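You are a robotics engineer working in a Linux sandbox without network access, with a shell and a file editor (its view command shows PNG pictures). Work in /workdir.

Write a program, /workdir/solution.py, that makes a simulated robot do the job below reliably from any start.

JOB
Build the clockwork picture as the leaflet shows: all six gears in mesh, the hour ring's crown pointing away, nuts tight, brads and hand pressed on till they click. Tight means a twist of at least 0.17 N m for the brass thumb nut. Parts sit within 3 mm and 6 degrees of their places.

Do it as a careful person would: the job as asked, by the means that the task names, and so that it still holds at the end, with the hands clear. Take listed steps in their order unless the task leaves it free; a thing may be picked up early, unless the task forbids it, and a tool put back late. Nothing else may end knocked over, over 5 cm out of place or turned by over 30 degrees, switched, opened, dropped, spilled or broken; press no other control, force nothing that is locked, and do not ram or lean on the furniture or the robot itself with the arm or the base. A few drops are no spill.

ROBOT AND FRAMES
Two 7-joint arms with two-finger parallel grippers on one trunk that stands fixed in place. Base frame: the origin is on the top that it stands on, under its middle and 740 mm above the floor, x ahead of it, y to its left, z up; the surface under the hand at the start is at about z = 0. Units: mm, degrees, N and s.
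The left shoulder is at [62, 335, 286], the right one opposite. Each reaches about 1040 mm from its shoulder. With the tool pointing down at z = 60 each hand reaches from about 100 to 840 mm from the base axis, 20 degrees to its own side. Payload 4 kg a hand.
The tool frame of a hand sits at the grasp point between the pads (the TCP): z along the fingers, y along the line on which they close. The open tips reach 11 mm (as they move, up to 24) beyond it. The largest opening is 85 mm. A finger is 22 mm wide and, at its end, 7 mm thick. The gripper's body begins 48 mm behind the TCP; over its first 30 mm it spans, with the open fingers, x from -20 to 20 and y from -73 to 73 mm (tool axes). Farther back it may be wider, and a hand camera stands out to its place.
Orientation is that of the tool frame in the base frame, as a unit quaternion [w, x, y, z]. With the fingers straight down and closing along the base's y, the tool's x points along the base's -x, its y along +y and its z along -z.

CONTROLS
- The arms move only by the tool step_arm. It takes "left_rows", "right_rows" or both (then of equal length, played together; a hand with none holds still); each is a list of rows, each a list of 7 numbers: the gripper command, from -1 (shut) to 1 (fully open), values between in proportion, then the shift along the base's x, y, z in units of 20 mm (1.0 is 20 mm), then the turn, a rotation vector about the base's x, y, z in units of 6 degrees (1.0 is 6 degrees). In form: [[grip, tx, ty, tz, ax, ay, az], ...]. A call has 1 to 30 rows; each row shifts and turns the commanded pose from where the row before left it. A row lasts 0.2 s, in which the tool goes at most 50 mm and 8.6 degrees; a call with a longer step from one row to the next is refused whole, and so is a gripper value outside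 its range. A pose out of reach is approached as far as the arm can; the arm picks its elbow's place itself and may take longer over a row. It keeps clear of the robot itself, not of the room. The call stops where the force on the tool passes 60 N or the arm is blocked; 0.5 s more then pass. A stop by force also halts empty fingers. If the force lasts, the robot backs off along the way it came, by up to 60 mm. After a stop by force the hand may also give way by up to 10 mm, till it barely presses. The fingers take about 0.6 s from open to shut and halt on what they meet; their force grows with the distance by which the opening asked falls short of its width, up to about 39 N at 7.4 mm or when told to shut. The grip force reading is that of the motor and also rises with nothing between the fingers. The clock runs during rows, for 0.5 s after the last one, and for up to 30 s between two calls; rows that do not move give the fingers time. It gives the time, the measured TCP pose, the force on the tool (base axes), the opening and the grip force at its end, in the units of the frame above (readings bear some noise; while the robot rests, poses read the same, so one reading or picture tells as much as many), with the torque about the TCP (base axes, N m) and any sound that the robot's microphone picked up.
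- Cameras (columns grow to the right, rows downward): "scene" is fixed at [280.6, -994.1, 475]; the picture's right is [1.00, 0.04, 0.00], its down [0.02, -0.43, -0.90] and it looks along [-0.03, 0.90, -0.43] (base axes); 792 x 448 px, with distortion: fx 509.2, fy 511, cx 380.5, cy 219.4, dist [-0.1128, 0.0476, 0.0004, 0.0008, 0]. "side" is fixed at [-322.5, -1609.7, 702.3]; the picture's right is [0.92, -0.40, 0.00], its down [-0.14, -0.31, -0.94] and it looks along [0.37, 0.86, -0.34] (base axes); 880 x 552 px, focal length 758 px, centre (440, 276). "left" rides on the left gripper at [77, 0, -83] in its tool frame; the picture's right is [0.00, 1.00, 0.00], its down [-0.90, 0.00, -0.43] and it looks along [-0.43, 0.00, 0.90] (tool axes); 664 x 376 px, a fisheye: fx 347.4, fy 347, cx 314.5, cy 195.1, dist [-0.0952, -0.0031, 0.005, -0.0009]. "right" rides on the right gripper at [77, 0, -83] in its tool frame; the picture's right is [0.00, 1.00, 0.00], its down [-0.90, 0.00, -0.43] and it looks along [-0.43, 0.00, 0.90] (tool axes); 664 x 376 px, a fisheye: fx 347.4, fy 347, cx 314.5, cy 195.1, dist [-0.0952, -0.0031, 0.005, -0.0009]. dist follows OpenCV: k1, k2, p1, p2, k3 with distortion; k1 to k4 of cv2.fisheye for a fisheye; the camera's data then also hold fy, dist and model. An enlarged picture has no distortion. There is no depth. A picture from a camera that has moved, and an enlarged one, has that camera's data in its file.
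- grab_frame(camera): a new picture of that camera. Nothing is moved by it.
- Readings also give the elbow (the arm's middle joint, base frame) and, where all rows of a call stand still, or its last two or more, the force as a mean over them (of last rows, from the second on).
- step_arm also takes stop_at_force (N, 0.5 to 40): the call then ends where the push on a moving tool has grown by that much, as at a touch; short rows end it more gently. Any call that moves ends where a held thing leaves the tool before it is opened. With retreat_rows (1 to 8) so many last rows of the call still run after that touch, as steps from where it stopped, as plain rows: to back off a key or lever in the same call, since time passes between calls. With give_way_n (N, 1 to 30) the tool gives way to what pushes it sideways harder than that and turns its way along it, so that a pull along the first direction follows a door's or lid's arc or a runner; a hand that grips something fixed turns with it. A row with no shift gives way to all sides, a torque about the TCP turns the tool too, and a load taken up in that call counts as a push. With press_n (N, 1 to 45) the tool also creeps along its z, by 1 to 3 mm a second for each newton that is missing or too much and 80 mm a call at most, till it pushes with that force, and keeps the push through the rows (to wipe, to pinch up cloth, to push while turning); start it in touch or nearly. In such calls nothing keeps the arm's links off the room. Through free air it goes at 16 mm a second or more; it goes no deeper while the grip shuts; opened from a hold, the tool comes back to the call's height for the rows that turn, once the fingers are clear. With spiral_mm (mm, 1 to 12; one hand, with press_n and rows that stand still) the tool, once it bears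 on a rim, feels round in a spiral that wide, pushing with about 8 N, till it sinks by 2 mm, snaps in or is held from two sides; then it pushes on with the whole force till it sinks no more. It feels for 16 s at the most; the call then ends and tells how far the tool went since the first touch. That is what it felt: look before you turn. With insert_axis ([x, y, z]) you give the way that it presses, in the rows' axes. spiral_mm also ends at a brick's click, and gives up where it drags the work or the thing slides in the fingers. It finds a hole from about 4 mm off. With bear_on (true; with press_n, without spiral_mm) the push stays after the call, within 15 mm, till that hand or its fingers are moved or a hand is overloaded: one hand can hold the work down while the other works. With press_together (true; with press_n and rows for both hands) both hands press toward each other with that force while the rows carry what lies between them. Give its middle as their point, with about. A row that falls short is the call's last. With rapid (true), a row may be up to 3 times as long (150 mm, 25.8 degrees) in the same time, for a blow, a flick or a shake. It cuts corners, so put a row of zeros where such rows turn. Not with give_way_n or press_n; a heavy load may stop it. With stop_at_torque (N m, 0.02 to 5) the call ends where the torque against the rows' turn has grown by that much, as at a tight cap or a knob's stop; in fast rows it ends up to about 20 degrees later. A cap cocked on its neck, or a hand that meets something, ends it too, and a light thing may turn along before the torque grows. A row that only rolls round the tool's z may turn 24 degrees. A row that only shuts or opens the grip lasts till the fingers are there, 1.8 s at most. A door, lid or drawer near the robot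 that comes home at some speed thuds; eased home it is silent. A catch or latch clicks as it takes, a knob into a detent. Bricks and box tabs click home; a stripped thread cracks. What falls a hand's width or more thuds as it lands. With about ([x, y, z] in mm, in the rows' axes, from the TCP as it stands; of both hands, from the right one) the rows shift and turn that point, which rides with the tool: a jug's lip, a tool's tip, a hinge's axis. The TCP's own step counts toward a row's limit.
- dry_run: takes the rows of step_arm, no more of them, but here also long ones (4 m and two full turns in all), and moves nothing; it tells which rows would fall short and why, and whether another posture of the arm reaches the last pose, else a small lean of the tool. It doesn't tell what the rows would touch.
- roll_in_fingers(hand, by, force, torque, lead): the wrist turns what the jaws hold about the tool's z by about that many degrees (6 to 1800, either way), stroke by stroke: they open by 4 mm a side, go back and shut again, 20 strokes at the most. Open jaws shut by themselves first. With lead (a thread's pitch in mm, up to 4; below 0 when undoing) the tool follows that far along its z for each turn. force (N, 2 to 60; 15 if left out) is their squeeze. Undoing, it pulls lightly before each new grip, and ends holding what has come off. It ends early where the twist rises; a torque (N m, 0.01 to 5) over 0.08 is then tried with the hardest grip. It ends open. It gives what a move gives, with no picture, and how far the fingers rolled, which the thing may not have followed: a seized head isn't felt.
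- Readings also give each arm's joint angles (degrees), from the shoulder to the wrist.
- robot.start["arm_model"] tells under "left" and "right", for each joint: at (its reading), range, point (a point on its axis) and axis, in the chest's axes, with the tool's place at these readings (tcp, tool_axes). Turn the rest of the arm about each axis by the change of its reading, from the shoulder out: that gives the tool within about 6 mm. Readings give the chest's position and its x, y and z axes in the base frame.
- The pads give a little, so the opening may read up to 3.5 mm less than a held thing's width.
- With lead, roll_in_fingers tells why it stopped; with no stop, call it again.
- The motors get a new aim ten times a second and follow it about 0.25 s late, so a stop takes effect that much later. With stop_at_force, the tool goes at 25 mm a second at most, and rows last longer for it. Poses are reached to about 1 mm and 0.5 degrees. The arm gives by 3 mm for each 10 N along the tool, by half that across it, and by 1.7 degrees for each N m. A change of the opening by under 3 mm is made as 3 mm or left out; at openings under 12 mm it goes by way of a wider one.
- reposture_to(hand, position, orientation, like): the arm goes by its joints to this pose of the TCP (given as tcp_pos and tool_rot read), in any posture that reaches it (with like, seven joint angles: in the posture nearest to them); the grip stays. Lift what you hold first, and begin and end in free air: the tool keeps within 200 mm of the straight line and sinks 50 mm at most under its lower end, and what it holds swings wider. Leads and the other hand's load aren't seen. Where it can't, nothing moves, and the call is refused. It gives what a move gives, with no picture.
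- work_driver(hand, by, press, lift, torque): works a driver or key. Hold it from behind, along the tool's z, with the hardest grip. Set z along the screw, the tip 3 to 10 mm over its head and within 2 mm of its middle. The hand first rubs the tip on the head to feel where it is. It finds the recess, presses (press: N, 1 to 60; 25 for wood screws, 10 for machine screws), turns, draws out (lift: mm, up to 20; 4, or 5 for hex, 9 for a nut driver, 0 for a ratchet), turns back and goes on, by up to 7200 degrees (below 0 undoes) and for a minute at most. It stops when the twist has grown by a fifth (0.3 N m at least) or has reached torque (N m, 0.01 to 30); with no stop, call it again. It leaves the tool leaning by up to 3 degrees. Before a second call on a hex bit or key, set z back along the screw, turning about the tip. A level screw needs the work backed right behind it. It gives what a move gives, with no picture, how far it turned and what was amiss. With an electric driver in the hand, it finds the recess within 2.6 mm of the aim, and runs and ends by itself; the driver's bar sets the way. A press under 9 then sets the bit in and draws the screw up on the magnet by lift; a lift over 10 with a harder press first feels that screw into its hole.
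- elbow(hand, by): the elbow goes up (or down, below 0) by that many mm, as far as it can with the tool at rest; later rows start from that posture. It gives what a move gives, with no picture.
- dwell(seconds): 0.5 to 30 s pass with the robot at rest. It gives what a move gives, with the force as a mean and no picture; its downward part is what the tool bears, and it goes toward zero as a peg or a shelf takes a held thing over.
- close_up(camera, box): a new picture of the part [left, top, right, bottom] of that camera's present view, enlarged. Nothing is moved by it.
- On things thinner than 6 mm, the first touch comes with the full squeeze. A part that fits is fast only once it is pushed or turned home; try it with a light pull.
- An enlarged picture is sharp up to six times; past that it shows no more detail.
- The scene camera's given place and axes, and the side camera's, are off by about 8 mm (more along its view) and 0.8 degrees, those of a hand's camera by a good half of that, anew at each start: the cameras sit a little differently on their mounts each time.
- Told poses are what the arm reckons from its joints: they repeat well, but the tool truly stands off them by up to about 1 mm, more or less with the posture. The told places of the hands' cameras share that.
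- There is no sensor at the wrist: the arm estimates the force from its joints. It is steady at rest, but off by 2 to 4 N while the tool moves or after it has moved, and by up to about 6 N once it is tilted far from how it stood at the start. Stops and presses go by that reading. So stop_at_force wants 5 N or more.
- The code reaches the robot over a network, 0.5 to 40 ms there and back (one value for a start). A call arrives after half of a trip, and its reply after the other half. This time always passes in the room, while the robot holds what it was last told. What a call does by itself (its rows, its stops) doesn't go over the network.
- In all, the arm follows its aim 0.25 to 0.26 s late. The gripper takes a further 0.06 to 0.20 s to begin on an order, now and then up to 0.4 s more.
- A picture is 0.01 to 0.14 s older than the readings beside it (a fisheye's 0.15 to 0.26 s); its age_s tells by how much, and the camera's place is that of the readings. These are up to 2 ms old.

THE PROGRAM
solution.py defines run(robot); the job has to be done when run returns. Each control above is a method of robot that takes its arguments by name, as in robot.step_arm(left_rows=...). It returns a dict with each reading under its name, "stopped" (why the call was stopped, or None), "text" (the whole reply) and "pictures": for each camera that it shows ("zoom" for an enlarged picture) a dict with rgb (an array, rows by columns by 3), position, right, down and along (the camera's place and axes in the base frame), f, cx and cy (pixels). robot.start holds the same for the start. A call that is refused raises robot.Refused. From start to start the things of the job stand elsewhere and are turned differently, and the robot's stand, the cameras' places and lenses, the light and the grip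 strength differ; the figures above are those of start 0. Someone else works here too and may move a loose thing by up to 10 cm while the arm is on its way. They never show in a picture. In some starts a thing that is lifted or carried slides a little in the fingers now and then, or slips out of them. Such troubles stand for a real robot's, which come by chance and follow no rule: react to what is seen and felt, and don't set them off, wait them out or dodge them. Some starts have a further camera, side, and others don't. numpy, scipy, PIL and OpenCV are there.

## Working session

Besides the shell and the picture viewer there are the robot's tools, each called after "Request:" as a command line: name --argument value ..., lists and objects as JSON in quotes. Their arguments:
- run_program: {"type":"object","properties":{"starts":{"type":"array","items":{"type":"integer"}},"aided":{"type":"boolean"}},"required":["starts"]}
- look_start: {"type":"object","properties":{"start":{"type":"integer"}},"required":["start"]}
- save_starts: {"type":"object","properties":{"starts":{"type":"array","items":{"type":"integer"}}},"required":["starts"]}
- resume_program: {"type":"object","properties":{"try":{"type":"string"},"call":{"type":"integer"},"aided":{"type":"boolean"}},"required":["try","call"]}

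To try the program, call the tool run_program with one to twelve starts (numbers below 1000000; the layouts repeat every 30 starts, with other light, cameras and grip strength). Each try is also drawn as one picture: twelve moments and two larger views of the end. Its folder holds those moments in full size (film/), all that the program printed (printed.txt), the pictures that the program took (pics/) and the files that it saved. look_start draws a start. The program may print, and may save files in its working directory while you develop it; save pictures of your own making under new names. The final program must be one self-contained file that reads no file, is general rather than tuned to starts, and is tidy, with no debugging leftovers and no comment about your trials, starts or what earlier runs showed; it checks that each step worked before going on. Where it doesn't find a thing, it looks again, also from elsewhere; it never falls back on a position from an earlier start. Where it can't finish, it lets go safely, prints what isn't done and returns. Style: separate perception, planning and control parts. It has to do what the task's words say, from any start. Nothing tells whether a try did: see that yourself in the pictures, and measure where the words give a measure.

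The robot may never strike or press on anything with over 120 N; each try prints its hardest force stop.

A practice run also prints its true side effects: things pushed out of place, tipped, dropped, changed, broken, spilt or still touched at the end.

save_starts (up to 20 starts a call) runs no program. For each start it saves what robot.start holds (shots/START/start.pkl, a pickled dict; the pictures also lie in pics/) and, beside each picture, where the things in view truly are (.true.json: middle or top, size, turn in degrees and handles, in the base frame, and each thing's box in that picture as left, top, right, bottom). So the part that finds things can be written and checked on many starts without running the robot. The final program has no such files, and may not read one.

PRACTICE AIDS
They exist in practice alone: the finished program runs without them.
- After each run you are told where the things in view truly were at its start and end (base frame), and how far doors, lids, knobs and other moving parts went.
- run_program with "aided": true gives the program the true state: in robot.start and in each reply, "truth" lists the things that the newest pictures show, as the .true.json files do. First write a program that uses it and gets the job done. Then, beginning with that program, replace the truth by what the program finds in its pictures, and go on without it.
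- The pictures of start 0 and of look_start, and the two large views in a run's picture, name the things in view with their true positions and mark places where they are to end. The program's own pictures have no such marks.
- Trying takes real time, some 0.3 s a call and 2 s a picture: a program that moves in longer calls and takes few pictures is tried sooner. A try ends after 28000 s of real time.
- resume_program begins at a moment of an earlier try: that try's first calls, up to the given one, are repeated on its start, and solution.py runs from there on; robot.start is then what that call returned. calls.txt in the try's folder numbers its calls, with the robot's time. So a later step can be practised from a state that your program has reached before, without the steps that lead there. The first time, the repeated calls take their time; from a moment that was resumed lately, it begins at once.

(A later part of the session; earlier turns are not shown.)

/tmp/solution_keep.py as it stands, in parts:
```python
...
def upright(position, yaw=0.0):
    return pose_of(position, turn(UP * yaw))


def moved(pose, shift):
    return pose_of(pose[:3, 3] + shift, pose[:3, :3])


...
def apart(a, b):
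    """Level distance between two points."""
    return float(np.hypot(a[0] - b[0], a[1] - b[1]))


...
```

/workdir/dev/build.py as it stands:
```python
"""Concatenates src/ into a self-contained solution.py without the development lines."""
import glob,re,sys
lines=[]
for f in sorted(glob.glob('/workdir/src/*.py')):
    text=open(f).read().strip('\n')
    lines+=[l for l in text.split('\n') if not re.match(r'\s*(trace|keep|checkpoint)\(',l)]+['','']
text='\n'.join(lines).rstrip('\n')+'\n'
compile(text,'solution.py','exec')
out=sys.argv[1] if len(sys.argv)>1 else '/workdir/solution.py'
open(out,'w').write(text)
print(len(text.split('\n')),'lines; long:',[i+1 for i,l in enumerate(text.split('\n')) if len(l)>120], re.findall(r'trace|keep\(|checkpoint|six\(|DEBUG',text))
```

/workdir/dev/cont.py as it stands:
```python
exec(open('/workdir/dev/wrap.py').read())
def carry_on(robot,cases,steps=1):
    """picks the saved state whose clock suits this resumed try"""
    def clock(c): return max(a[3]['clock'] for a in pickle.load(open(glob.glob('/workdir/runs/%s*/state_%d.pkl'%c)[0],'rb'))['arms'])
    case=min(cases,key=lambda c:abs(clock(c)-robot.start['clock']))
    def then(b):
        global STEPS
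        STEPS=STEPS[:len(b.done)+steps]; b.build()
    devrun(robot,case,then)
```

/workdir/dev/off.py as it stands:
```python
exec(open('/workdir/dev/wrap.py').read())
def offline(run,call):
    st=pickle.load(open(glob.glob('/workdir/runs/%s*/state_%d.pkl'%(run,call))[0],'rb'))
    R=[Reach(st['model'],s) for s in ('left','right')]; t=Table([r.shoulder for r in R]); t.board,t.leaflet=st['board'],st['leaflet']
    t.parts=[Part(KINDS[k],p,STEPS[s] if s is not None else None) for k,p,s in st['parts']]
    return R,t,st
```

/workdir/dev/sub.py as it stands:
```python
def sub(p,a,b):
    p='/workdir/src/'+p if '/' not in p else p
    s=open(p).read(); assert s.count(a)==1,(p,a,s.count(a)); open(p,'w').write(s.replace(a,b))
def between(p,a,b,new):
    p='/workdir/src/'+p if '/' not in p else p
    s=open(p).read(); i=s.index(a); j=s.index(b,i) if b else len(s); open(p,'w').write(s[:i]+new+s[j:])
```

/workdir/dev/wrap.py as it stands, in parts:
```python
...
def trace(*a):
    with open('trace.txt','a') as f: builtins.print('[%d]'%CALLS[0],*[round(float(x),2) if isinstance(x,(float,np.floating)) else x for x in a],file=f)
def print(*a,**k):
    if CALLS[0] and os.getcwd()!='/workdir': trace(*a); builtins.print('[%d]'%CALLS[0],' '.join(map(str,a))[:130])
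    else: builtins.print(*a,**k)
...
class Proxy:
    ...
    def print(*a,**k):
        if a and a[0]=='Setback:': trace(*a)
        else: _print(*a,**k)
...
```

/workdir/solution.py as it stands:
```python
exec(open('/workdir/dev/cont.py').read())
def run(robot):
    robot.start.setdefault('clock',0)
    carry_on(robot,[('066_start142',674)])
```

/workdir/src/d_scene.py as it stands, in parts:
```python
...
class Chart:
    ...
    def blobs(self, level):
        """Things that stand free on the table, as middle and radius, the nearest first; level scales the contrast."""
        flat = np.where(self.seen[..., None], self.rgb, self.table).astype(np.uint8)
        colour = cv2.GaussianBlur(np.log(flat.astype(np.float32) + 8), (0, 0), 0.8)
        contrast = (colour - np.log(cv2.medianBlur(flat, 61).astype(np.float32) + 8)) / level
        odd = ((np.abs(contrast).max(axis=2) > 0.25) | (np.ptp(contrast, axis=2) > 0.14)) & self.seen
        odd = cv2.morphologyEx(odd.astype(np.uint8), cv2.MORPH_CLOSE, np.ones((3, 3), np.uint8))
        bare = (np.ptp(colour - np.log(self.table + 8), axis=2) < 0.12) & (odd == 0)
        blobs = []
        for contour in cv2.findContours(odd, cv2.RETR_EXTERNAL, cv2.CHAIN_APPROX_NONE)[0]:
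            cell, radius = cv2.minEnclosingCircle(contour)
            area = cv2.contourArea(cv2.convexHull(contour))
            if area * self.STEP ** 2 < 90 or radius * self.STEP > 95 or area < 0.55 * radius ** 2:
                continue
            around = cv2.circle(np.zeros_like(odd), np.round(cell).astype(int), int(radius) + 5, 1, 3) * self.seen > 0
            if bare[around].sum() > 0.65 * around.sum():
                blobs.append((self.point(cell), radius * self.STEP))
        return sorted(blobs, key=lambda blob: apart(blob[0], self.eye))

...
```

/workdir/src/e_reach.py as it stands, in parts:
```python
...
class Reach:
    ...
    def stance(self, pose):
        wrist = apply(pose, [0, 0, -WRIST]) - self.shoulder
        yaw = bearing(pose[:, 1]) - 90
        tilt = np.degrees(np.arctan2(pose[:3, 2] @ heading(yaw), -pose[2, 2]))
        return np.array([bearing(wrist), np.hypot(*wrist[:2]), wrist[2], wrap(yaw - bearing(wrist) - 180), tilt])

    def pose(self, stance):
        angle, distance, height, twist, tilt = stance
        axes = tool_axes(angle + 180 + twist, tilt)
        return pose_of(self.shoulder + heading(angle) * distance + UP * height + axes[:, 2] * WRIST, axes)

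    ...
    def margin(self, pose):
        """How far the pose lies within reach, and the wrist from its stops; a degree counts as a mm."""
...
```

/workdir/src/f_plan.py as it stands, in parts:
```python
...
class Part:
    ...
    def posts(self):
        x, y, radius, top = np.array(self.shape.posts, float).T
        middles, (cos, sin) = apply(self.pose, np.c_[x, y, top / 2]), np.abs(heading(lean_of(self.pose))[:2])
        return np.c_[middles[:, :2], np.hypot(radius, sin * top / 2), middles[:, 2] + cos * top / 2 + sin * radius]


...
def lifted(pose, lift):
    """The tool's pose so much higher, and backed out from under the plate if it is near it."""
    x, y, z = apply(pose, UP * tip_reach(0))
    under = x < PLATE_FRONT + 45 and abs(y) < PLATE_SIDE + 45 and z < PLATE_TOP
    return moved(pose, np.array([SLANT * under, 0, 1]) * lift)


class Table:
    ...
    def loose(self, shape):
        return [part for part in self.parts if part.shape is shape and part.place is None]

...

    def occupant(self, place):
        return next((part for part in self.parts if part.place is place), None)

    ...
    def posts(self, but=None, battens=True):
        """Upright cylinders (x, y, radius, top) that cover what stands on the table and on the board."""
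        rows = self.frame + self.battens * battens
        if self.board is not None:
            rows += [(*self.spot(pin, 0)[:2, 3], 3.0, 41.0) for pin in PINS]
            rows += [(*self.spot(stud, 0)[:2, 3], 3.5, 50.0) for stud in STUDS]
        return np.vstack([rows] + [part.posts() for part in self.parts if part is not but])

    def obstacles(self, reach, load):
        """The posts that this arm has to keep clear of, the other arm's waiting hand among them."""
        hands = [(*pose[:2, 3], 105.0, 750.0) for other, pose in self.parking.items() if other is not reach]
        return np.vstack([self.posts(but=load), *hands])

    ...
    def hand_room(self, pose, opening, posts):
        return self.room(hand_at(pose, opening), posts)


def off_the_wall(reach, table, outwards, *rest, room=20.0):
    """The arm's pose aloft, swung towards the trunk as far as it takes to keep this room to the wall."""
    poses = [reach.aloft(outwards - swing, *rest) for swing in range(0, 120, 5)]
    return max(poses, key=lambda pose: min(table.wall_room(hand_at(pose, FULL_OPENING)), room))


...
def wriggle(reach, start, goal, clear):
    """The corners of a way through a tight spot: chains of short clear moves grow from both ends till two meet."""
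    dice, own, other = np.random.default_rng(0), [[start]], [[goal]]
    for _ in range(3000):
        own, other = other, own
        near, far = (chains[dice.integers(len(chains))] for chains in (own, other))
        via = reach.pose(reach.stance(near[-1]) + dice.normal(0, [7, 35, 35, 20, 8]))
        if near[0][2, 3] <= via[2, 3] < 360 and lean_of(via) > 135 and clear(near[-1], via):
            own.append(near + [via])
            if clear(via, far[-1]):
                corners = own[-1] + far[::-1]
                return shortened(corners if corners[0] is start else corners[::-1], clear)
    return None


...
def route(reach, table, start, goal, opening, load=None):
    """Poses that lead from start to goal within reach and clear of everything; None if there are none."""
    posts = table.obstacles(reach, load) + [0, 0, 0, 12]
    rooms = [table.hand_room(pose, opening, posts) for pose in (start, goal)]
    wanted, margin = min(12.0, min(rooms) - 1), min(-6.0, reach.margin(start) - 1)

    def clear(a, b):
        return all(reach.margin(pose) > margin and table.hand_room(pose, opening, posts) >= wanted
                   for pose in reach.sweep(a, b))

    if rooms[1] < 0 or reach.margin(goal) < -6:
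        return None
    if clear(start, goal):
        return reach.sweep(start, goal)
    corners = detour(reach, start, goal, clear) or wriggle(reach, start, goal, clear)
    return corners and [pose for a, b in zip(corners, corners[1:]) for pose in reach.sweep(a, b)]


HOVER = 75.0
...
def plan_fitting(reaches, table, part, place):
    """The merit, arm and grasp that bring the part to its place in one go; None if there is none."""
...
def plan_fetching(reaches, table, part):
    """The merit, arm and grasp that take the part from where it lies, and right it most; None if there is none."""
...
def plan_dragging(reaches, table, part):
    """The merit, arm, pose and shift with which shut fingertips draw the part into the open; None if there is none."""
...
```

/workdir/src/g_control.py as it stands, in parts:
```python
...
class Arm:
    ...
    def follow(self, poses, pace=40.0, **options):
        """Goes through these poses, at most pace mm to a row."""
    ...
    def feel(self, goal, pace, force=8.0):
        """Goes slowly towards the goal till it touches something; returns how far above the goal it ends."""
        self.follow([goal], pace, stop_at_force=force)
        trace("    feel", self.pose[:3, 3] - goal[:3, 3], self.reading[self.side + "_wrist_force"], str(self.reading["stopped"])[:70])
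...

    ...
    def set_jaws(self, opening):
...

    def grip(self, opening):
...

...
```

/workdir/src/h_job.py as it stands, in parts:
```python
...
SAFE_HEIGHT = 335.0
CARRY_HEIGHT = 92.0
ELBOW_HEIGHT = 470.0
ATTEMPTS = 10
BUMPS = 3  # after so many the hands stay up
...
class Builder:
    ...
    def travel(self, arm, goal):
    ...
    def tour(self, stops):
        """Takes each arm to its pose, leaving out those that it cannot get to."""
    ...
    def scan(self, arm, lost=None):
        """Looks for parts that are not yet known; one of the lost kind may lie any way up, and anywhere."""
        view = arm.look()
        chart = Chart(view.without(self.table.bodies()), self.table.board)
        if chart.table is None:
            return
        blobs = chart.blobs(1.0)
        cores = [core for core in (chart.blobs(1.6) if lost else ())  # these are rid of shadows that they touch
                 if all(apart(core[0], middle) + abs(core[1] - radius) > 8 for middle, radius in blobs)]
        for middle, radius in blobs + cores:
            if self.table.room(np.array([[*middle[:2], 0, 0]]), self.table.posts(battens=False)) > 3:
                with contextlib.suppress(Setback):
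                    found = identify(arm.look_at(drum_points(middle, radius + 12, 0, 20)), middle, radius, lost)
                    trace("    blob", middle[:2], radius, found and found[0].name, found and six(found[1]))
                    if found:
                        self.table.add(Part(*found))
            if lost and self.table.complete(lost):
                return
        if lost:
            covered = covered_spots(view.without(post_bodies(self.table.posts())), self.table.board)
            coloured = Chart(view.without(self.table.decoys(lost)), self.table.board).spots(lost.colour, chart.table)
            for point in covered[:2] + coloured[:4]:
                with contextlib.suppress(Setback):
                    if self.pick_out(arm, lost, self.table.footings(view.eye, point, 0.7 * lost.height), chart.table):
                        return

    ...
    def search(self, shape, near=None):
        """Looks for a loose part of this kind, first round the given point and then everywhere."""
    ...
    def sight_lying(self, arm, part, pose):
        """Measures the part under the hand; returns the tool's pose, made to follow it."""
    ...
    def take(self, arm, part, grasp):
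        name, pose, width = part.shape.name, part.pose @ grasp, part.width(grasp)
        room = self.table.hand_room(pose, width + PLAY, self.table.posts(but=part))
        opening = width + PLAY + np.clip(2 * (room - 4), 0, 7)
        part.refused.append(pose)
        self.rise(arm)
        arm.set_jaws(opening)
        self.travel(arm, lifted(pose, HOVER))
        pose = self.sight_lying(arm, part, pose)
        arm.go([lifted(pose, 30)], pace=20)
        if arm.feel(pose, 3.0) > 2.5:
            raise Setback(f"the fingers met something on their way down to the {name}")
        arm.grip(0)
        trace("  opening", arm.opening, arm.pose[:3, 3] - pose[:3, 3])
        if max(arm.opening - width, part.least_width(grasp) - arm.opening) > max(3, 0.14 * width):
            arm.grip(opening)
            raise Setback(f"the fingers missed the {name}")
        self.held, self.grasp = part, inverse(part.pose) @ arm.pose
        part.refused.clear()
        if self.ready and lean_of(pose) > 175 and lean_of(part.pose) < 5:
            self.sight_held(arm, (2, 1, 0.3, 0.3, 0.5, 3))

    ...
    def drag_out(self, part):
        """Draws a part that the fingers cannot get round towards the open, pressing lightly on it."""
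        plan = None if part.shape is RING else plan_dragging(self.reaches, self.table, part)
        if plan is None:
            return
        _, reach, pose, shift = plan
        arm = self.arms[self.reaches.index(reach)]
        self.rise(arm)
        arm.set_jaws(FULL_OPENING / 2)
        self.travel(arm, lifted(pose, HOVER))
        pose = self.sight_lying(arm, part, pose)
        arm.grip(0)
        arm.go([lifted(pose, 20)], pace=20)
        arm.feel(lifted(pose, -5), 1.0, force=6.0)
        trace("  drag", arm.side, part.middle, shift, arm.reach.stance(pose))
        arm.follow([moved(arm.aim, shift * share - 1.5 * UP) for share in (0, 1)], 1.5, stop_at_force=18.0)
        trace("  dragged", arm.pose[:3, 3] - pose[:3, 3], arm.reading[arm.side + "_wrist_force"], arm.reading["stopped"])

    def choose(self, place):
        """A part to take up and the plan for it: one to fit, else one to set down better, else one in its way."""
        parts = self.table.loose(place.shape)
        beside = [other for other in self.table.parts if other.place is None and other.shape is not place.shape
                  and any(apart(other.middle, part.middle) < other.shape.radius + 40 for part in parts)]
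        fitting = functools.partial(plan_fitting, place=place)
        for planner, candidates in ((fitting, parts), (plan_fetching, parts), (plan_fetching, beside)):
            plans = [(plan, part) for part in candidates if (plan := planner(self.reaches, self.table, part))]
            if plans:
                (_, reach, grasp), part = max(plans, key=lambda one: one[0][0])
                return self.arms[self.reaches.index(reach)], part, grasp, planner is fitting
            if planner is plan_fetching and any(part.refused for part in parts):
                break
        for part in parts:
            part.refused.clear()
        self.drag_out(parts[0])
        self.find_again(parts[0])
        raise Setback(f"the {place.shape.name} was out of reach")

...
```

View /workdir/pics/m.png

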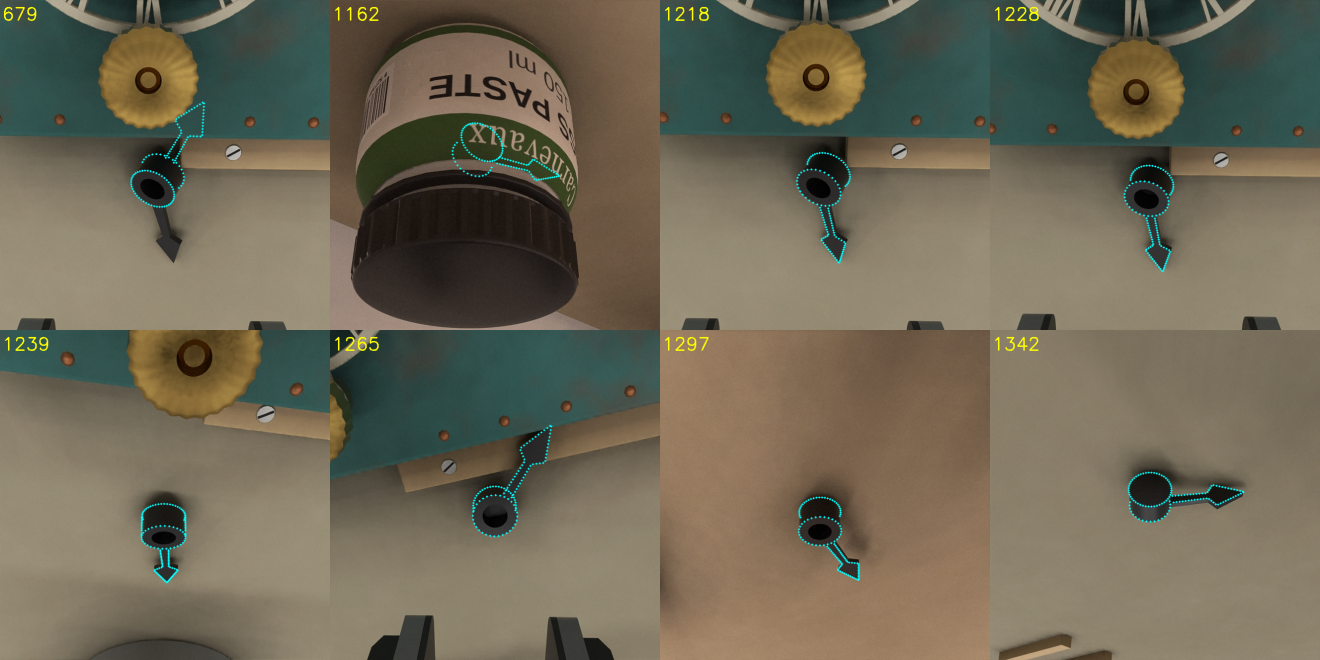

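```bash
cd /workdir; cat > /tmp/e.py <<'E'
exec(open('/workdir/dev/sub.py').read())
sub('h_job.py','''        blobs = chart.blobs(1.0)
        cores = [core for core in (chart.blobs(1.6) if lost else ())  # these are rid of shadows that they touch
                 if all(apart(core[0], middle) + abs(core[1] - radius) > 8 for middle, radius in blobs)]
        for middle, radius in blobs + cores:
''','''        shaded = [blob for blob in chart.blobs(1.6) if self.table.in_shade(blob[0])] if lost else []
        for middle, radius in chart.blobs(1.0) + shaded:
''')
sub('f_plan.py','''    def occupant(self, place):''','''    def in_shade(self, point):
        """Whether the point lies so near to one of the robot's feet that a thing there may merge with its shadow."""
        return any(apart(point, (x, y)) < radius + 60 for x, y, radius, _ in self.frame)

    def occupant(self, place):''')
sub('d_scene.py','''"""Things that stand free on the table, as middle and radius, the nearest first; level scales the contrast."""''','''"""Things that stand free on the table with this level of contrast, as middle and radius, the nearest first."""''')
sub('h_job.py','shift * share - 1.5 * UP','shift * share - 2.5 * UP')
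sub('h_job.py','ELBOW_HEIGHT = 470.0\n','ELBOW_HEIGHT = 470.0  # above this an elbow is well clear of the leaflet\n')
E
python /tmp/e.py; python dev/build.py; python -c "
import ast,sys,builtins
sys.path.insert(0,'/workdir'); import solution
t=ast.parse(open('/workdir/solution.py').read())
names={n.id for n in ast.walk(t) if isinstance(n,ast.Name) and isinstance(n.ctx,ast.Load)}
stored={n.id for n in ast.walk(t) if isinstance(n,ast.Name) and isinstance(n.ctx,ast.Store)}|{a.arg for a in ast.walk(t) if isinstance(a,ast.arg)}|{n.name for n in ast.walk(t) if isinstance(n,(ast.FunctionDef,ast.ClassDef,ast.ExceptHandler))}
print('undefined',names-stored-set(dir(builtins))-set(dir(solution)))
attrs={n.attr for n in ast.walk(t) if isinstance(n,ast.Attribute)}
print('unused',[n for n in stored if n and n not in names|attrs and not n.startswith('_')])
"; rm -rf __pycache__; cp solution.py dev/solution_v068.py; cp -r src dev/src_v068
```

```text
2121 lines; long: [] []
undefined set()
unused ['run']
```

Request:
run_program --starts '[2009,2013,2002,2016]'

```text
start 2009: the program ran to its end; ended at 1344 s after 523 calls; force stops 0; side effects: none; picture: runs/068_start2009/film.png
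truly, at the start (base frame, mm): largest brass gear middle [225.0, -42.0, 14.0], turned -152.0 degrees; large pewter gear middle [421.0, -642.0, 7.0], turned -178.0 degrees; smallest copper gear middle [42.0, 71.0, 7.0], turned -50.0 degrees; medium brass gear middle [556.0, -748.0, 7.0], turned 48.0 degrees; small pewter gear middle [797.0, -318.0, 7.0], turned 149.0 degrees; broad copper gear middle [254.0, -402.0, 7.0], turned -115.0 degrees; copper spacer middle [228.0, -289.0, 7.0], turned -10.0 degrees; copper spacer middle [247.0, -138.0, 7.0], turned 5.0 degrees; hour ring middle [116.0, -94.0, 12.0], turned 45.0 degrees; enamel brad middle [553.0, -284.0, 6.0], turned -17.0 degrees; enamel brad middle [320.0, -494.0, 6.0], turned -174.0 degrees; enamel brad middle [502.0, -506.0, 6.0], turned -19.0 degrees; enamel brad middle [659.0, -382.0, 6.0], turned -56.0 degrees; enamel brad middle [129.0, 23.0, 6.0], turned 166.0 degrees; brass thumb nut middle [197.0, 125.0, 7.0], turned 168.0 degrees; brass thumb nut middle [142.0, 72.0, 7.0], turned -156.0 degrees
truly, at the end (base frame, mm): largest brass gear middle [312.0, -221.0, 34.0], turned -144.0 degrees; large pewter gear middle [361.0, -253.0, 27.0], turned 0.0 degrees; smallest copper gear middle [354.0, -295.0, 27.0], turned 102.0 degrees; medium brass gear middle [372.0, -327.0, 27.0], turned 167.0 degrees; small pewter gear middle [407.0, -309.0, 27.0], turned -88.0 degrees; broad copper gear middle [450.0, -314.0, 27.0], turned -29.0 degrees; copper spacer middle [274.0, -258.0, 25.0], turned -160.0 degrees; copper spacer middle [350.0, -183.0, 25.0], turned -85.0 degrees; hour ring middle [317.0, -216.0, 34.0], turned -45.0 degrees; enamel brad middle [372.0, -327.0, 40.0], turned 75.0 degrees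; enamel brad middle [361.0, -253.0, 40.0], turned 150.0 degrees; enamel brad middle [353.0, -295.0, 40.0], turned 105.0 degrees; enamel brad middle [407.0, -309.0, 40.0], turned 60.0 degrees; enamel brad middle [450.0, -314.0, 40.0], turned 15.0 degrees; brass thumb nut middle [275.0, -259.0, 44.0], turned 136.0 degrees; brass thumb nut middle [350.0, -184.0, 44.0], turned -133.0 degrees
The clockwork picture is built.

start 2013: the program ran to its end; ended at 1493 s after 615 calls; force stops 0; side effects: none; picture: runs/068_start2013/film.png
truly, at the start (base frame, mm): largest brass gear middle [360.0, 576.0, 14.0], turned -99.0 degrees; large pewter gear middle [208.0, -111.0, 7.0], turned -30.0 degrees; smallest copper gear middle [148.0, 310.0, 7.0], turned 156.0 degrees; medium brass gear middle [29.0, -151.0, 7.0], turned 118.0 degrees; small pewter gear middle [171.0, -280.0, 7.0], turned -78.0 degrees; broad copper gear middle [304.0, -103.0, 7.0], turned -27.0 degrees; copper spacer middle [278.0, 338.0, 7.0], turned -31.0 degrees; copper spacer middle [98.0, 402.0, 7.0], turned -4.0 degrees; hour ring middle [219.0, 451.0, 12.0], turned 2.0 degrees; enamel brad middle [279.0, -178.0, 6.0], turned -165.0 degrees; enamel brad middle [498.0, -51.0, 6.0], turned 175.0 degrees; enamel brad middle [46.0, -242.0, 6.0], turned -48.0 degrees; enamel brad middle [148.0, 22.0, 6.0], turned -15.0 degrees; enamel brad middle [325.0, 434.0, 6.0], turned 163.0 degrees; brass thumb nut middle [115.0, 137.0, 7.0], turned -94.0 degrees; brass thumb nut middle [390.0, 466.0, 7.0], turned -165.0 degrees
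truly, at the end (base frame, mm): largest brass gear middle [265.0, 222.0, 34.0], turned -107.0 degrees; large pewter gear middle [277.0, 165.0, 27.0], turned -176.0 degrees; smallest copper gear middle [242.0, 141.0, 27.0], turned -144.0 degrees; medium brass gear middle [233.0, 105.0, 27.0], turned 116.0 degrees; small pewter gear middle [271.0, 93.0, 27.0], turned -100.0 degrees; broad copper gear middle [297.0, 59.0, 27.0], turned 107.0 degrees; copper spacer middle [318.0, 222.0, 25.0], turned 90.0 degrees; copper spacer middle [212.0, 223.0, 25.0], turned -105.0 degrees; hour ring middle [272.0, 223.0, 34.0], turned -90.0 degrees; enamel brad middle [242.0, 141.0, 40.0], turned -150.0 degrees; enamel brad middle [270.0, 93.0, 40.0], turned 0.0 degrees; enamel brad middle [297.0, 59.0, 40.0], turned 60.0 degrees; enamel brad middle [277.0, 165.0, 40.0], turned -105.0 degrees; enamel brad middle [232.0, 105.0, 40.0], turned 135.0 degrees; brass thumb nut middle [212.0, 222.0, 44.0], turned 142.0 degrees; brass thumb nut middle [318.0, 222.0, 44.0], turned -118.0 degrees
Setback: the right arm did not get there: stopped in row 4 (right hand): the held thing left the tool; the commanded pose is now the measured one
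Setback: the brass thumb nut has moved
The clockwork picture is built.

start 2002: the program ran to its end; ended at 553 s after 315 calls; force stops 0; side effects: none; picture: runs/068_start2002/film.png
truly, at the start (base frame, mm): largest brass gear middle [472.0, 148.0, 14.0], turned -15.0 degrees; large pewter gear middle [250.0, -419.0, 7.0], turned 132.0 degrees; smallest copper gear middle [400.0, 274.0, 7.0], turned -151.0 degrees; medium brass gear middle [215.0, -226.0, 7.0], turned 176.0 degrees; small pewter gear middle [94.0, -72.0, 7.0], turned -98.0 degrees; broad copper gear middle [270.0, -307.0, 7.0], turned 14.0 degrees; copper spacer middle [210.0, 128.0, 7.0], turned -124.0 degrees; copper spacer middle [247.0, 119.0, 7.0], turned 6.0 degrees; hour ring middle [223.0, 253.0, 12.0], turned 6.0 degrees; enamel brad middle [158.0, -192.0, 6.0], turned -159.0 degrees; enamel brad middle [-6.0, -282.0, 6.0], turned -3.0 degrees; enamel brad middle [44.0, -131.0, 6.0], turned 162.0 degrees; enamel brad middle [146.0, -12.0, 6.0], turned -51.0 degrees; enamel brad middle [395.0, 34.0, 6.0], turned -175.0 degrees; brass thumb nut middle [343.0, 128.0, 7.0], turned -76.0 degrees; brass thumb nut middle [93.0, 196.0, 7.0], turned -8.0 degrees
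truly, at the end (base frame, mm): largest brass gear middle [265.0, 22.0, 34.0], turned 43.0 degrees; large pewter gear middle [277.0, -35.0, 27.0], turned -123.0 degrees; smallest copper gear middle [242.0, -60.0, 27.0], turned -131.0 degrees; medium brass gear middle [232.0, -95.0, 27.0], turned -177.0 degrees; small pewter gear middle [271.0, -108.0, 27.0], turned -86.0 degrees; broad copper gear middle [297.0, -141.0, 27.0], turned 97.0 degrees; copper spacer middle [210.0, 128.0, 7.0], turned -124.0 degrees; copper spacer middle [247.0, 119.0, 7.0], turned 6.0 degrees; hour ring middle [223.0, 253.0, 12.0], turned 6.0 degrees; enamel brad middle [233.0, -95.0, 40.0], turned -75.0 degrees; enamel brad middle [-6.0, -282.0, 6.0], turned -3.0 degrees; enamel brad middle [277.0, -35.0, 40.0], turned -105.0 degrees; enamel brad middle [270.0, -107.0, 40.0], turned -150.0 degrees; enamel brad middle [242.0, -59.0, 40.0], turned -120.0 degrees; brass thumb nut middle [343.0, 128.0, 7.0], turned -76.0 degrees; brass thumb nut middle [93.0, 196.0, 7.0], turned -8.0 degrees
Setback: the left arm has no clear way
Setback: the left arm has no clear way
Setback: the left arm has no clear way
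Setback: the left arm has no clear way
Setback: the left arm has no clear way
Setback: the left arm has no clear way
Setback: the left arm has no clear way
Setback: the left arm has no clear way
Setback: the left arm has no clear way
Setback: the left arm has no clear way
Giving up: could not fit the enamel brad
Not done: enamel brad, copper spacer, copper spacer, hour ring, brass thumb nut, brass thumb nut, clock hand

start 2016: the program ran to its end; ended at 1485 s after 564 calls; force stops 0; side effects: none; picture: runs/068_start2016/film.png
truly, at the start (base frame, mm): largest brass gear middle [393.0, 180.0, 14.0], turned 87.0 degrees; large pewter gear middle [130.0, -422.0, 7.0], turned -96.0 degrees; smallest copper gear middle [478.0, 289.0, 7.0], turned 115.0 degrees; medium brass gear middle [284.0, -259.0, 7.0], turned -104.0 degrees; small pewter gear middle [102.0, -225.0, 7.0], turned 19.0 degrees; broad copper gear middle [415.0, -400.0, 7.0], turned -42.0 degrees; copper spacer middle [97.0, 62.0, 7.0], turned -79.0 degrees; copper spacer middle [407.0, 397.0, 7.0], turned -131.0 degrees; hour ring middle [265.0, 302.0, 12.0], turned 0.0 degrees; enamel brad middle [155.0, -121.0, 6.0], turned -3.0 degrees; enamel brad middle [107.0, -113.0, 6.0], turned 136.0 degrees; enamel brad middle [242.0, -187.0, 6.0], turned -6.0 degrees; enamel brad middle [152.0, -41.0, 6.0], turned 146.0 degrees; enamel brad middle [438.0, -8.0, 6.0], turned -83.0 degrees; brass thumb nut middle [183.0, 14.0, 7.0], turned -132.0 degrees; brass thumb nut middle [159.0, 327.0, 7.0], turned -108.0 degrees
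truly, at the end (base frame, mm): largest brass gear middle [316.0, 72.0, 34.0], turned 180.0 degrees; large pewter gear middle [328.0, 15.0, 27.0], turned 28.0 degrees; smallest copper gear middle [292.0, -9.0, 27.0], turned 95.0 degrees; medium brass gear middle [283.0, -45.0, 27.0], turned -56.0 degrees; small pewter gear middle [321.0, -58.0, 27.0], turned -49.0 degrees; broad copper gear middle [347.0, -91.0, 27.0], turned 47.0 degrees; copper spacer middle [263.0, 72.0, 25.0], turned -78.0 degrees; copper spacer middle [369.0, 72.0, 25.0], turned -161.0 degrees; hour ring middle [322.0, 72.0, 34.0], turned -90.0 degrees; enamel brad middle [282.0, -45.0, 40.0], turned 89.0 degrees; enamel brad middle [292.0, -9.0, 40.0], turned -120.0 degrees; enamel brad middle [347.0, -91.0, 40.0], turned 119.0 degrees; enamel brad middle [327.0, 15.0, 40.0], turned -105.0 degrees; enamel brad middle [320.0, -57.0, 40.0], turned 135.0 degrees; brass thumb nut middle [368.0, 72.0, 44.0], turned -44.0 degrees; brass thumb nut middle [262.0, 72.0, 44.0], turned 25.0 degrees
Setback: the fingers missed the medium brass gear
Setback: the medium brass gear was not where it had been
The clockwork picture is built.
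```

```bash
cd /workdir; grep -E "== step (9|10|11)|lies enamel brad left \[ *-" runs/066_start142/trace.txt runs/060_start{22,52,82,112}/trace.txt | cut -c1-200; cat > /tmp/a.py <<'E'
exec(open('/workdir/dev/off.py').read())
call=int(re.search(r'\[(\d+)\] == step 10',open('/workdir/runs/066_start142/trace.txt').read())[1])
R,t,st=offline('066_start142',call); t.battens=st['strays']
for r in R: t.parking[r]=off_the_wall(r,t,50,340,SAFE_HEIGHT)
print([p.middle for p in t.loose(BRAD)], six(t.leaflet))
p=t.loose(BRAD)[0]
for d in ((0,0),(2,0),(-2,0),(0,2),(0,-2)):
    p.pose=upright([-6+d[0],-282+d[1],0],-3); p.refused=[]
    for k in range(3):
        plan=plan_fitting(R,t,p,STEPS[10]) or plan_fetching(R,t,p)
        if not plan: print('none'); break
        m,r,g=plan; pose=p.pose@g; room=t.hand_room(pose,24,t.posts(but=p)); op=24+np.clip(2*(room-4),0,7); p.refused.append(pose)
        goal=lifted(pose,HOVER); posts=t.obstacles(r,None)+[0,0,0,12]
        print(d,round(m,1),r.sign,r.stance(goal).round(),'rooms',round(room,1),[round(t.hand_room(goal,o,posts),1) for o in (op,85)],round(r.margin(goal),1),end=' ')
        if d==(0,0) or k==0:
            t0=time.time(); w=route(r,t,t.parking[r],goal,85); print(w and len(w),round(time.time()-t0,1),end='')
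        print()
E
timeout 280 python /tmp/a.py; tail -22 runs/068_start2002/calls.txt | tr '\n' ';'
```

```text
runs/066_start142/trace.txt:[449] == step 9 enamel brad t 784.3
runs/066_start142/trace.txt:[485] == step 10 enamel brad t 853.3
runs/066_start142/trace.txt:[497]   lies enamel brad left [  -4.52 -282.43    0.02    0.01    0.     -3.63] 0.94 0.94 [-103.48  480.49   15.74 -148.88   27.99]
runs/066_start142/trace.txt:[534] == step 11 copper spacer t 948.9
runs/060_start22/trace.txt:[287] == step 9 enamel brad t 517.2
runs/060_start22/trace.txt:[309] == step 10 enamel brad t 550.7
runs/060_start22/trace.txt:[312]   lies enamel brad left [  -5.35 -282.37    0.03   -0.01   -0.01   -3.38] 0.97 0.97 [-102.98  479.15   15.9  -151.13   28.01]
runs/060_start22/trace.txt:[344] == step 11 copper spacer t 620.1
runs/060_start52/trace.txt:[299] == step 9 enamel brad t 508.8
runs/060_start52/trace.txt:[321] == step 10 enamel brad t 544.2
runs/060_start52/trace.txt:[324]   lies enamel brad left [  -6.54 -282.47    0.06   -0.02   -0.02   -2.68] 0.92 0.92 [-105.06  451.07   -4.5  -148.46   35.01]
runs/060_start52/trace.txt:[358] == step 11 copper spacer t 622.2
runs/060_start82/trace.txt:[336] == step 9 enamel brad t 611.2
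runs/060_start82/trace.txt:[359] == step 10 enamel brad t 646.4
runs/060_start82/trace.txt:[362]   lies enamel brad left [  -5.92 -282.84    0.06   -0.02   -0.01   -2.58] 0.87 0.87 [-107.15  426.82  -28.87 -146.12   42.01]
runs/060_start82/trace.txt:[394] == step 11 copper spacer t 722.6
runs/060_start112/trace.txt:[302] == step 9 enamel brad t 515.6
runs/060_start112/trace.txt:[349] == step 10 enamel brad t 609.3
runs/060_start112/trace.txt:[354]   lies enamel brad left [  -6.15 -282.45    0.04   -0.02    0.     -3.29] 0.98 0.98 [-105.13  496.34   15.7  -138.85   28.01]
runs/060_start112/trace.txt:[386] == step 11 copper spacer t 695.9
[array([  -6.73, -280.23,    4.1 ])] [ 422.51 -126.08    0.      0.      0.      0.43]
(0, 0) -7.1 1.0 [-103.  481.   91. -150.   28.] rooms 3.2 [np.float64(3.2), np.float64(0.8)] 11.8 79 4.7
none
(2, 0) -11.7 1.0 [-105.  451.   71. -148.   35.] rooms 2.4 [np.float64(2.4), np.float64(2.4)] 9.8 79 3.1
none
(-2, 0) -5.7 1.0 [-103.  482.   91. -150.   28.] rooms 4.7 [np.float64(4.5), np.float64(1.4)] 11.6 80 4.7
(-2, 0) -21.0 1.0 [-102.  438.   71.   19.  -35.] rooms 0.0 [np.float64(0.0), np.float64(-4.8)] 2.2 
none
(0, 2) -5.8 1.0 [-103.  479.   91. -150.   28.] rooms 4.6 [np.float64(4.3), np.float64(2.7)] 11.8 79 2.5
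none
(0, -2) -11.6 1.0 [-105.  453.   71. -148.   35.] rooms 2.6 [np.float64(2.6), np.float64(1.0)] 9.6 79 3.1
none
294 506.3 s close_up;295 507.9 s step_arm;296 510.8 s step_arm;297 511.9 s step_arm;298 511.9 s close_up;299 513.7 s step_arm;300 519.1 s step_arm;301 519.1 s close_up;302 519.2 s close_up;303 520.6 s step_arm;304 523.5 s step_arm;305 525.4 s step_arm;306 526.7 s step_arm;307 527.8 s step_arm;308 531.9 s step_arm;309 533.4 s step_arm;310 534.7 s step_arm;311 535.8 s step_arm;312 537.1 s step_arm;313 537.2 s close_up;314 537.2 s close_up;315 553.1 s step_arm;
```

```bash
cd /workdir; cat > /tmp/e.py <<'E'
exec(open('/workdir/dev/sub.py').read())
sub('h_job.py','''        arm.set_jaws(opening)
        self.travel(arm, lifted(pose, HOVER))''','''        arm.grip(opening)
        self.travel(arm, lifted(pose, HOVER))''')
between('h_job.py','''        arm.set_jaws(FULL_OPENING / 2)''','    def choose(','''        arm.grip(0)
        for _ in self.tour([(arm, lifted(pose, HOVER))]):
            pose = self.sight_lying(arm, part, pose)
            arm.go([lifted(pose, 20)], pace=20)
            arm.feel(lifted(pose, -5), 1.0, force=6.0)
            trace("  drag", arm.side, part.middle, shift, arm.reach.stance(pose))
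            arm.follow([moved(arm.aim, shift * share - 2.5 * UP) for share in (0, 1)], 1.5, stop_at_force=18.0)

''')
sub('f_plan.py','''    dice, own, other = np.random.default_rng(0), [[start]], [[goal]]''','''    dice, own, other = np.random.default_rng(), [[start]], [[goal]]''')
sub('f_plan.py','if rooms[1] < 0 or','if rooms[1] < -1 or')
E
python /tmp/e.py; cat > /tmp/a.py <<'E'
exec(open('/workdir/dev/off.py').read())
R,t,st=offline('066_start142',485); t.battens=st['strays']
for r in R: t.parking[r]=off_the_wall(r,t,50,340,SAFE_HEIGHT)
p=t.loose(BRAD)[0]
rng=np.random.default_rng(int(sys.argv[1]))
for _ in range(9):
    d=rng.uniform(-3,3,2).round(1)
    p.pose=upright([-6+d[0],-282+d[1],0],rng.uniform(-15,15)); p.refused=[]
    plan=plan_fitting(R,t,p,STEPS[10]) or plan_fetching(R,t,p); dr=plan_dragging(R,t,p)
    print(d,'drag',dr and (round(dr[0]),dr[1].sign,dr[3].round()),end=' ')
    if not plan: print('none'); continue
    m,r,g=plan; pose=p.pose@g; room=t.hand_room(pose,24,t.posts(but=p)); op=24+np.clip(2*(room-4),0,7)
    goal=lifted(pose,HOVER); posts=t.obstacles(r,None)+[0,0,0,12]
    t0=time.time(); w=route(r,t,t.parking[r],goal,op)
    print(r.stance(goal).round(),[round(float(t.hand_room(goal,o,posts)),1) for o in (op,85)],w and len(w),round(time.time()-t0,1))
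E
(timeout 200 python /tmp/a.py 1 > /tmp/o1 & timeout 200 python /tmp/a.py 2 > /tmp/o2; wait); cat /tmp/o1 /tmp/o2
```

```text
[0.1 2.7] drag (-3, 1.0, array([ 9., 34.,  0.])) [-104.  482.   91. -147.   28.] [4.7, 5.2] 79 2.7
[ 2.7 -1.1] drag (-16, 1.0, array([ 9., 34.,  0.])) [-103.  483.   91. -149.   28.] [0.6, -0.5] 82 5.3
[ 2.  -0.5] drag (-15, 1.0, array([ 9., 34.,  0.])) [-104.  488.   91. -144.   28.] [2.1, 2.7] 83 4.8
[-2.8  1.5] drag (-2, 1.0, array([ 9., 34.,  0.])) [-105.  486.   91. -144.   28.] [5.8, 6.6] 82 3.1
[-1.   1.7] drag (-3, 1.0, array([ 9., 34.,  0.])) [-103.  476.   91. -153.   28.] [4.5, 0.2] 81 2.4
[-0.3 -2.2] drag (-6, 1.0, array([ 9., 34.,  0.])) [-103.  484.   91. -150.   28.] [2.0, -1.1] 79 2.6
[-1.8 -1.4] drag (-4, 1.0, array([ 9., 34.,  0.])) [-103.  484.   91. -149.   28.] [3.7, 0.4] 80 2.4
[-1.3 -0.1] drag (-4, 1.0, array([ 9., 34.,  0.])) [-103.  478.   91. -153.   28.] [3.9, -1.1] 88 2.7
[2.8 1.3] drag (-15, 1.0, array([ 9., 34.,  0.])) [-104.  485.   91. -145.   28.] [2.8, 3.1] 81 4.6
[-1.4 -1.2] drag (-4, 1.0, array([ 9., 34.,  0.])) [-104.  486.   91. -147.   28.] [3.8, 2.2] 78 2.5
[-2.4  0.6] drag (-3, 1.0, array([ 9., 34.,  0.])) [-103.  481.   91. -150.   28.] [4.7, 2.0] 82 2.9
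[-1.9 -2.7] drag (-5, 1.0, array([ 9., 34.,  0.])) [-102.  480.   91. -154.   28.] [2.0, -4.4] 83 2.7
[0.9 0.4] drag (-5, 1.0, array([ 9., 34.,  0.])) [-104.  484.   91. -147.   28.] [3.2, 3.0] 81 2.6
[-0.4  1. ] drag (-4, 1.0, array([ 9., 34.,  0.])) [-103.  481.   91. -149.   28.] [4.0, 2.5] 81 2.4
[0.8 2.8] drag (-4, 1.0, array([ 9., 34.,  0.])) [-103.  476.   91. -152.   28.] [4.1, 2.0] 85 2.6
[-0.7 -1.9] drag (-5, 1.0, array([ 9., 34.,  0.])) [-103.  481.   91. -152.   28.] [2.3, -2.2] 85 3.1
[0.1 2.3] drag (-4, 1.0, array([ 9., 34.,  0.])) [-104.  481.   91. -148.   28.] [4.5, 4.0] 82 2.5
[-1.1  2.5] drag (-3, 1.0, array([ 9., 34.,  0.])) [-104.  482.   91. -147.   28.] [5.2, 5.3] 81 2.4
```

```bash
cd /workdir && python dev/build.py && cp solution.py dev/solution_v069.py && cp -r src dev/src_v069 && wc -l solution.py && python -c "import ast;ast.parse(open('solution.py').read())" && diff dev/solution_v068.py solution.py
```

```text
2120 lines; long: [] []
2119 solution.py
1134c1134
<     dice, own, other = np.random.default_rng(0), [[start]], [[goal]]
---
>     dice, own, other = np.random.default_rng(), [[start]], [[goal]]
1165c1165
<     if rooms[1] < 0 or reach.margin(goal) < -6:
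---
>     if rooms[1] < -1 or reach.margin(goal) < -6:
1845c1845
<         arm.set_jaws(opening)
---
>         arm.grip(opening)
1901,1903d1900
<         arm.set_jaws(FULL_OPENING / 2)
<         self.travel(arm, lifted(pose, HOVER))
<         pose = self.sight_lying(arm, part, pose)
1905,1907c1902,1906
<         arm.go([lifted(pose, 20)], pace=20)
<         arm.feel(lifted(pose, -5), 1.0, force=6.0)
<         arm.follow([moved(arm.aim, shift * share - 2.5 * UP) for share in (0, 1)], 1.5, stop_at_force=18.0)
---
>         for _ in self.tour([(arm, lifted(pose, HOVER))]):
>             pose = self.sight_lying(arm, part, pose)
>             arm.go([lifted(pose, 20)], pace=20)
>             arm.feel(lifted(pose, -5), 1.0, force=6.0)
>             arm.follow([moved(arm.aim, shift * share - 2.5 * UP) for share in (0, 1)], 1.5, stop_at_force=18.0)
```

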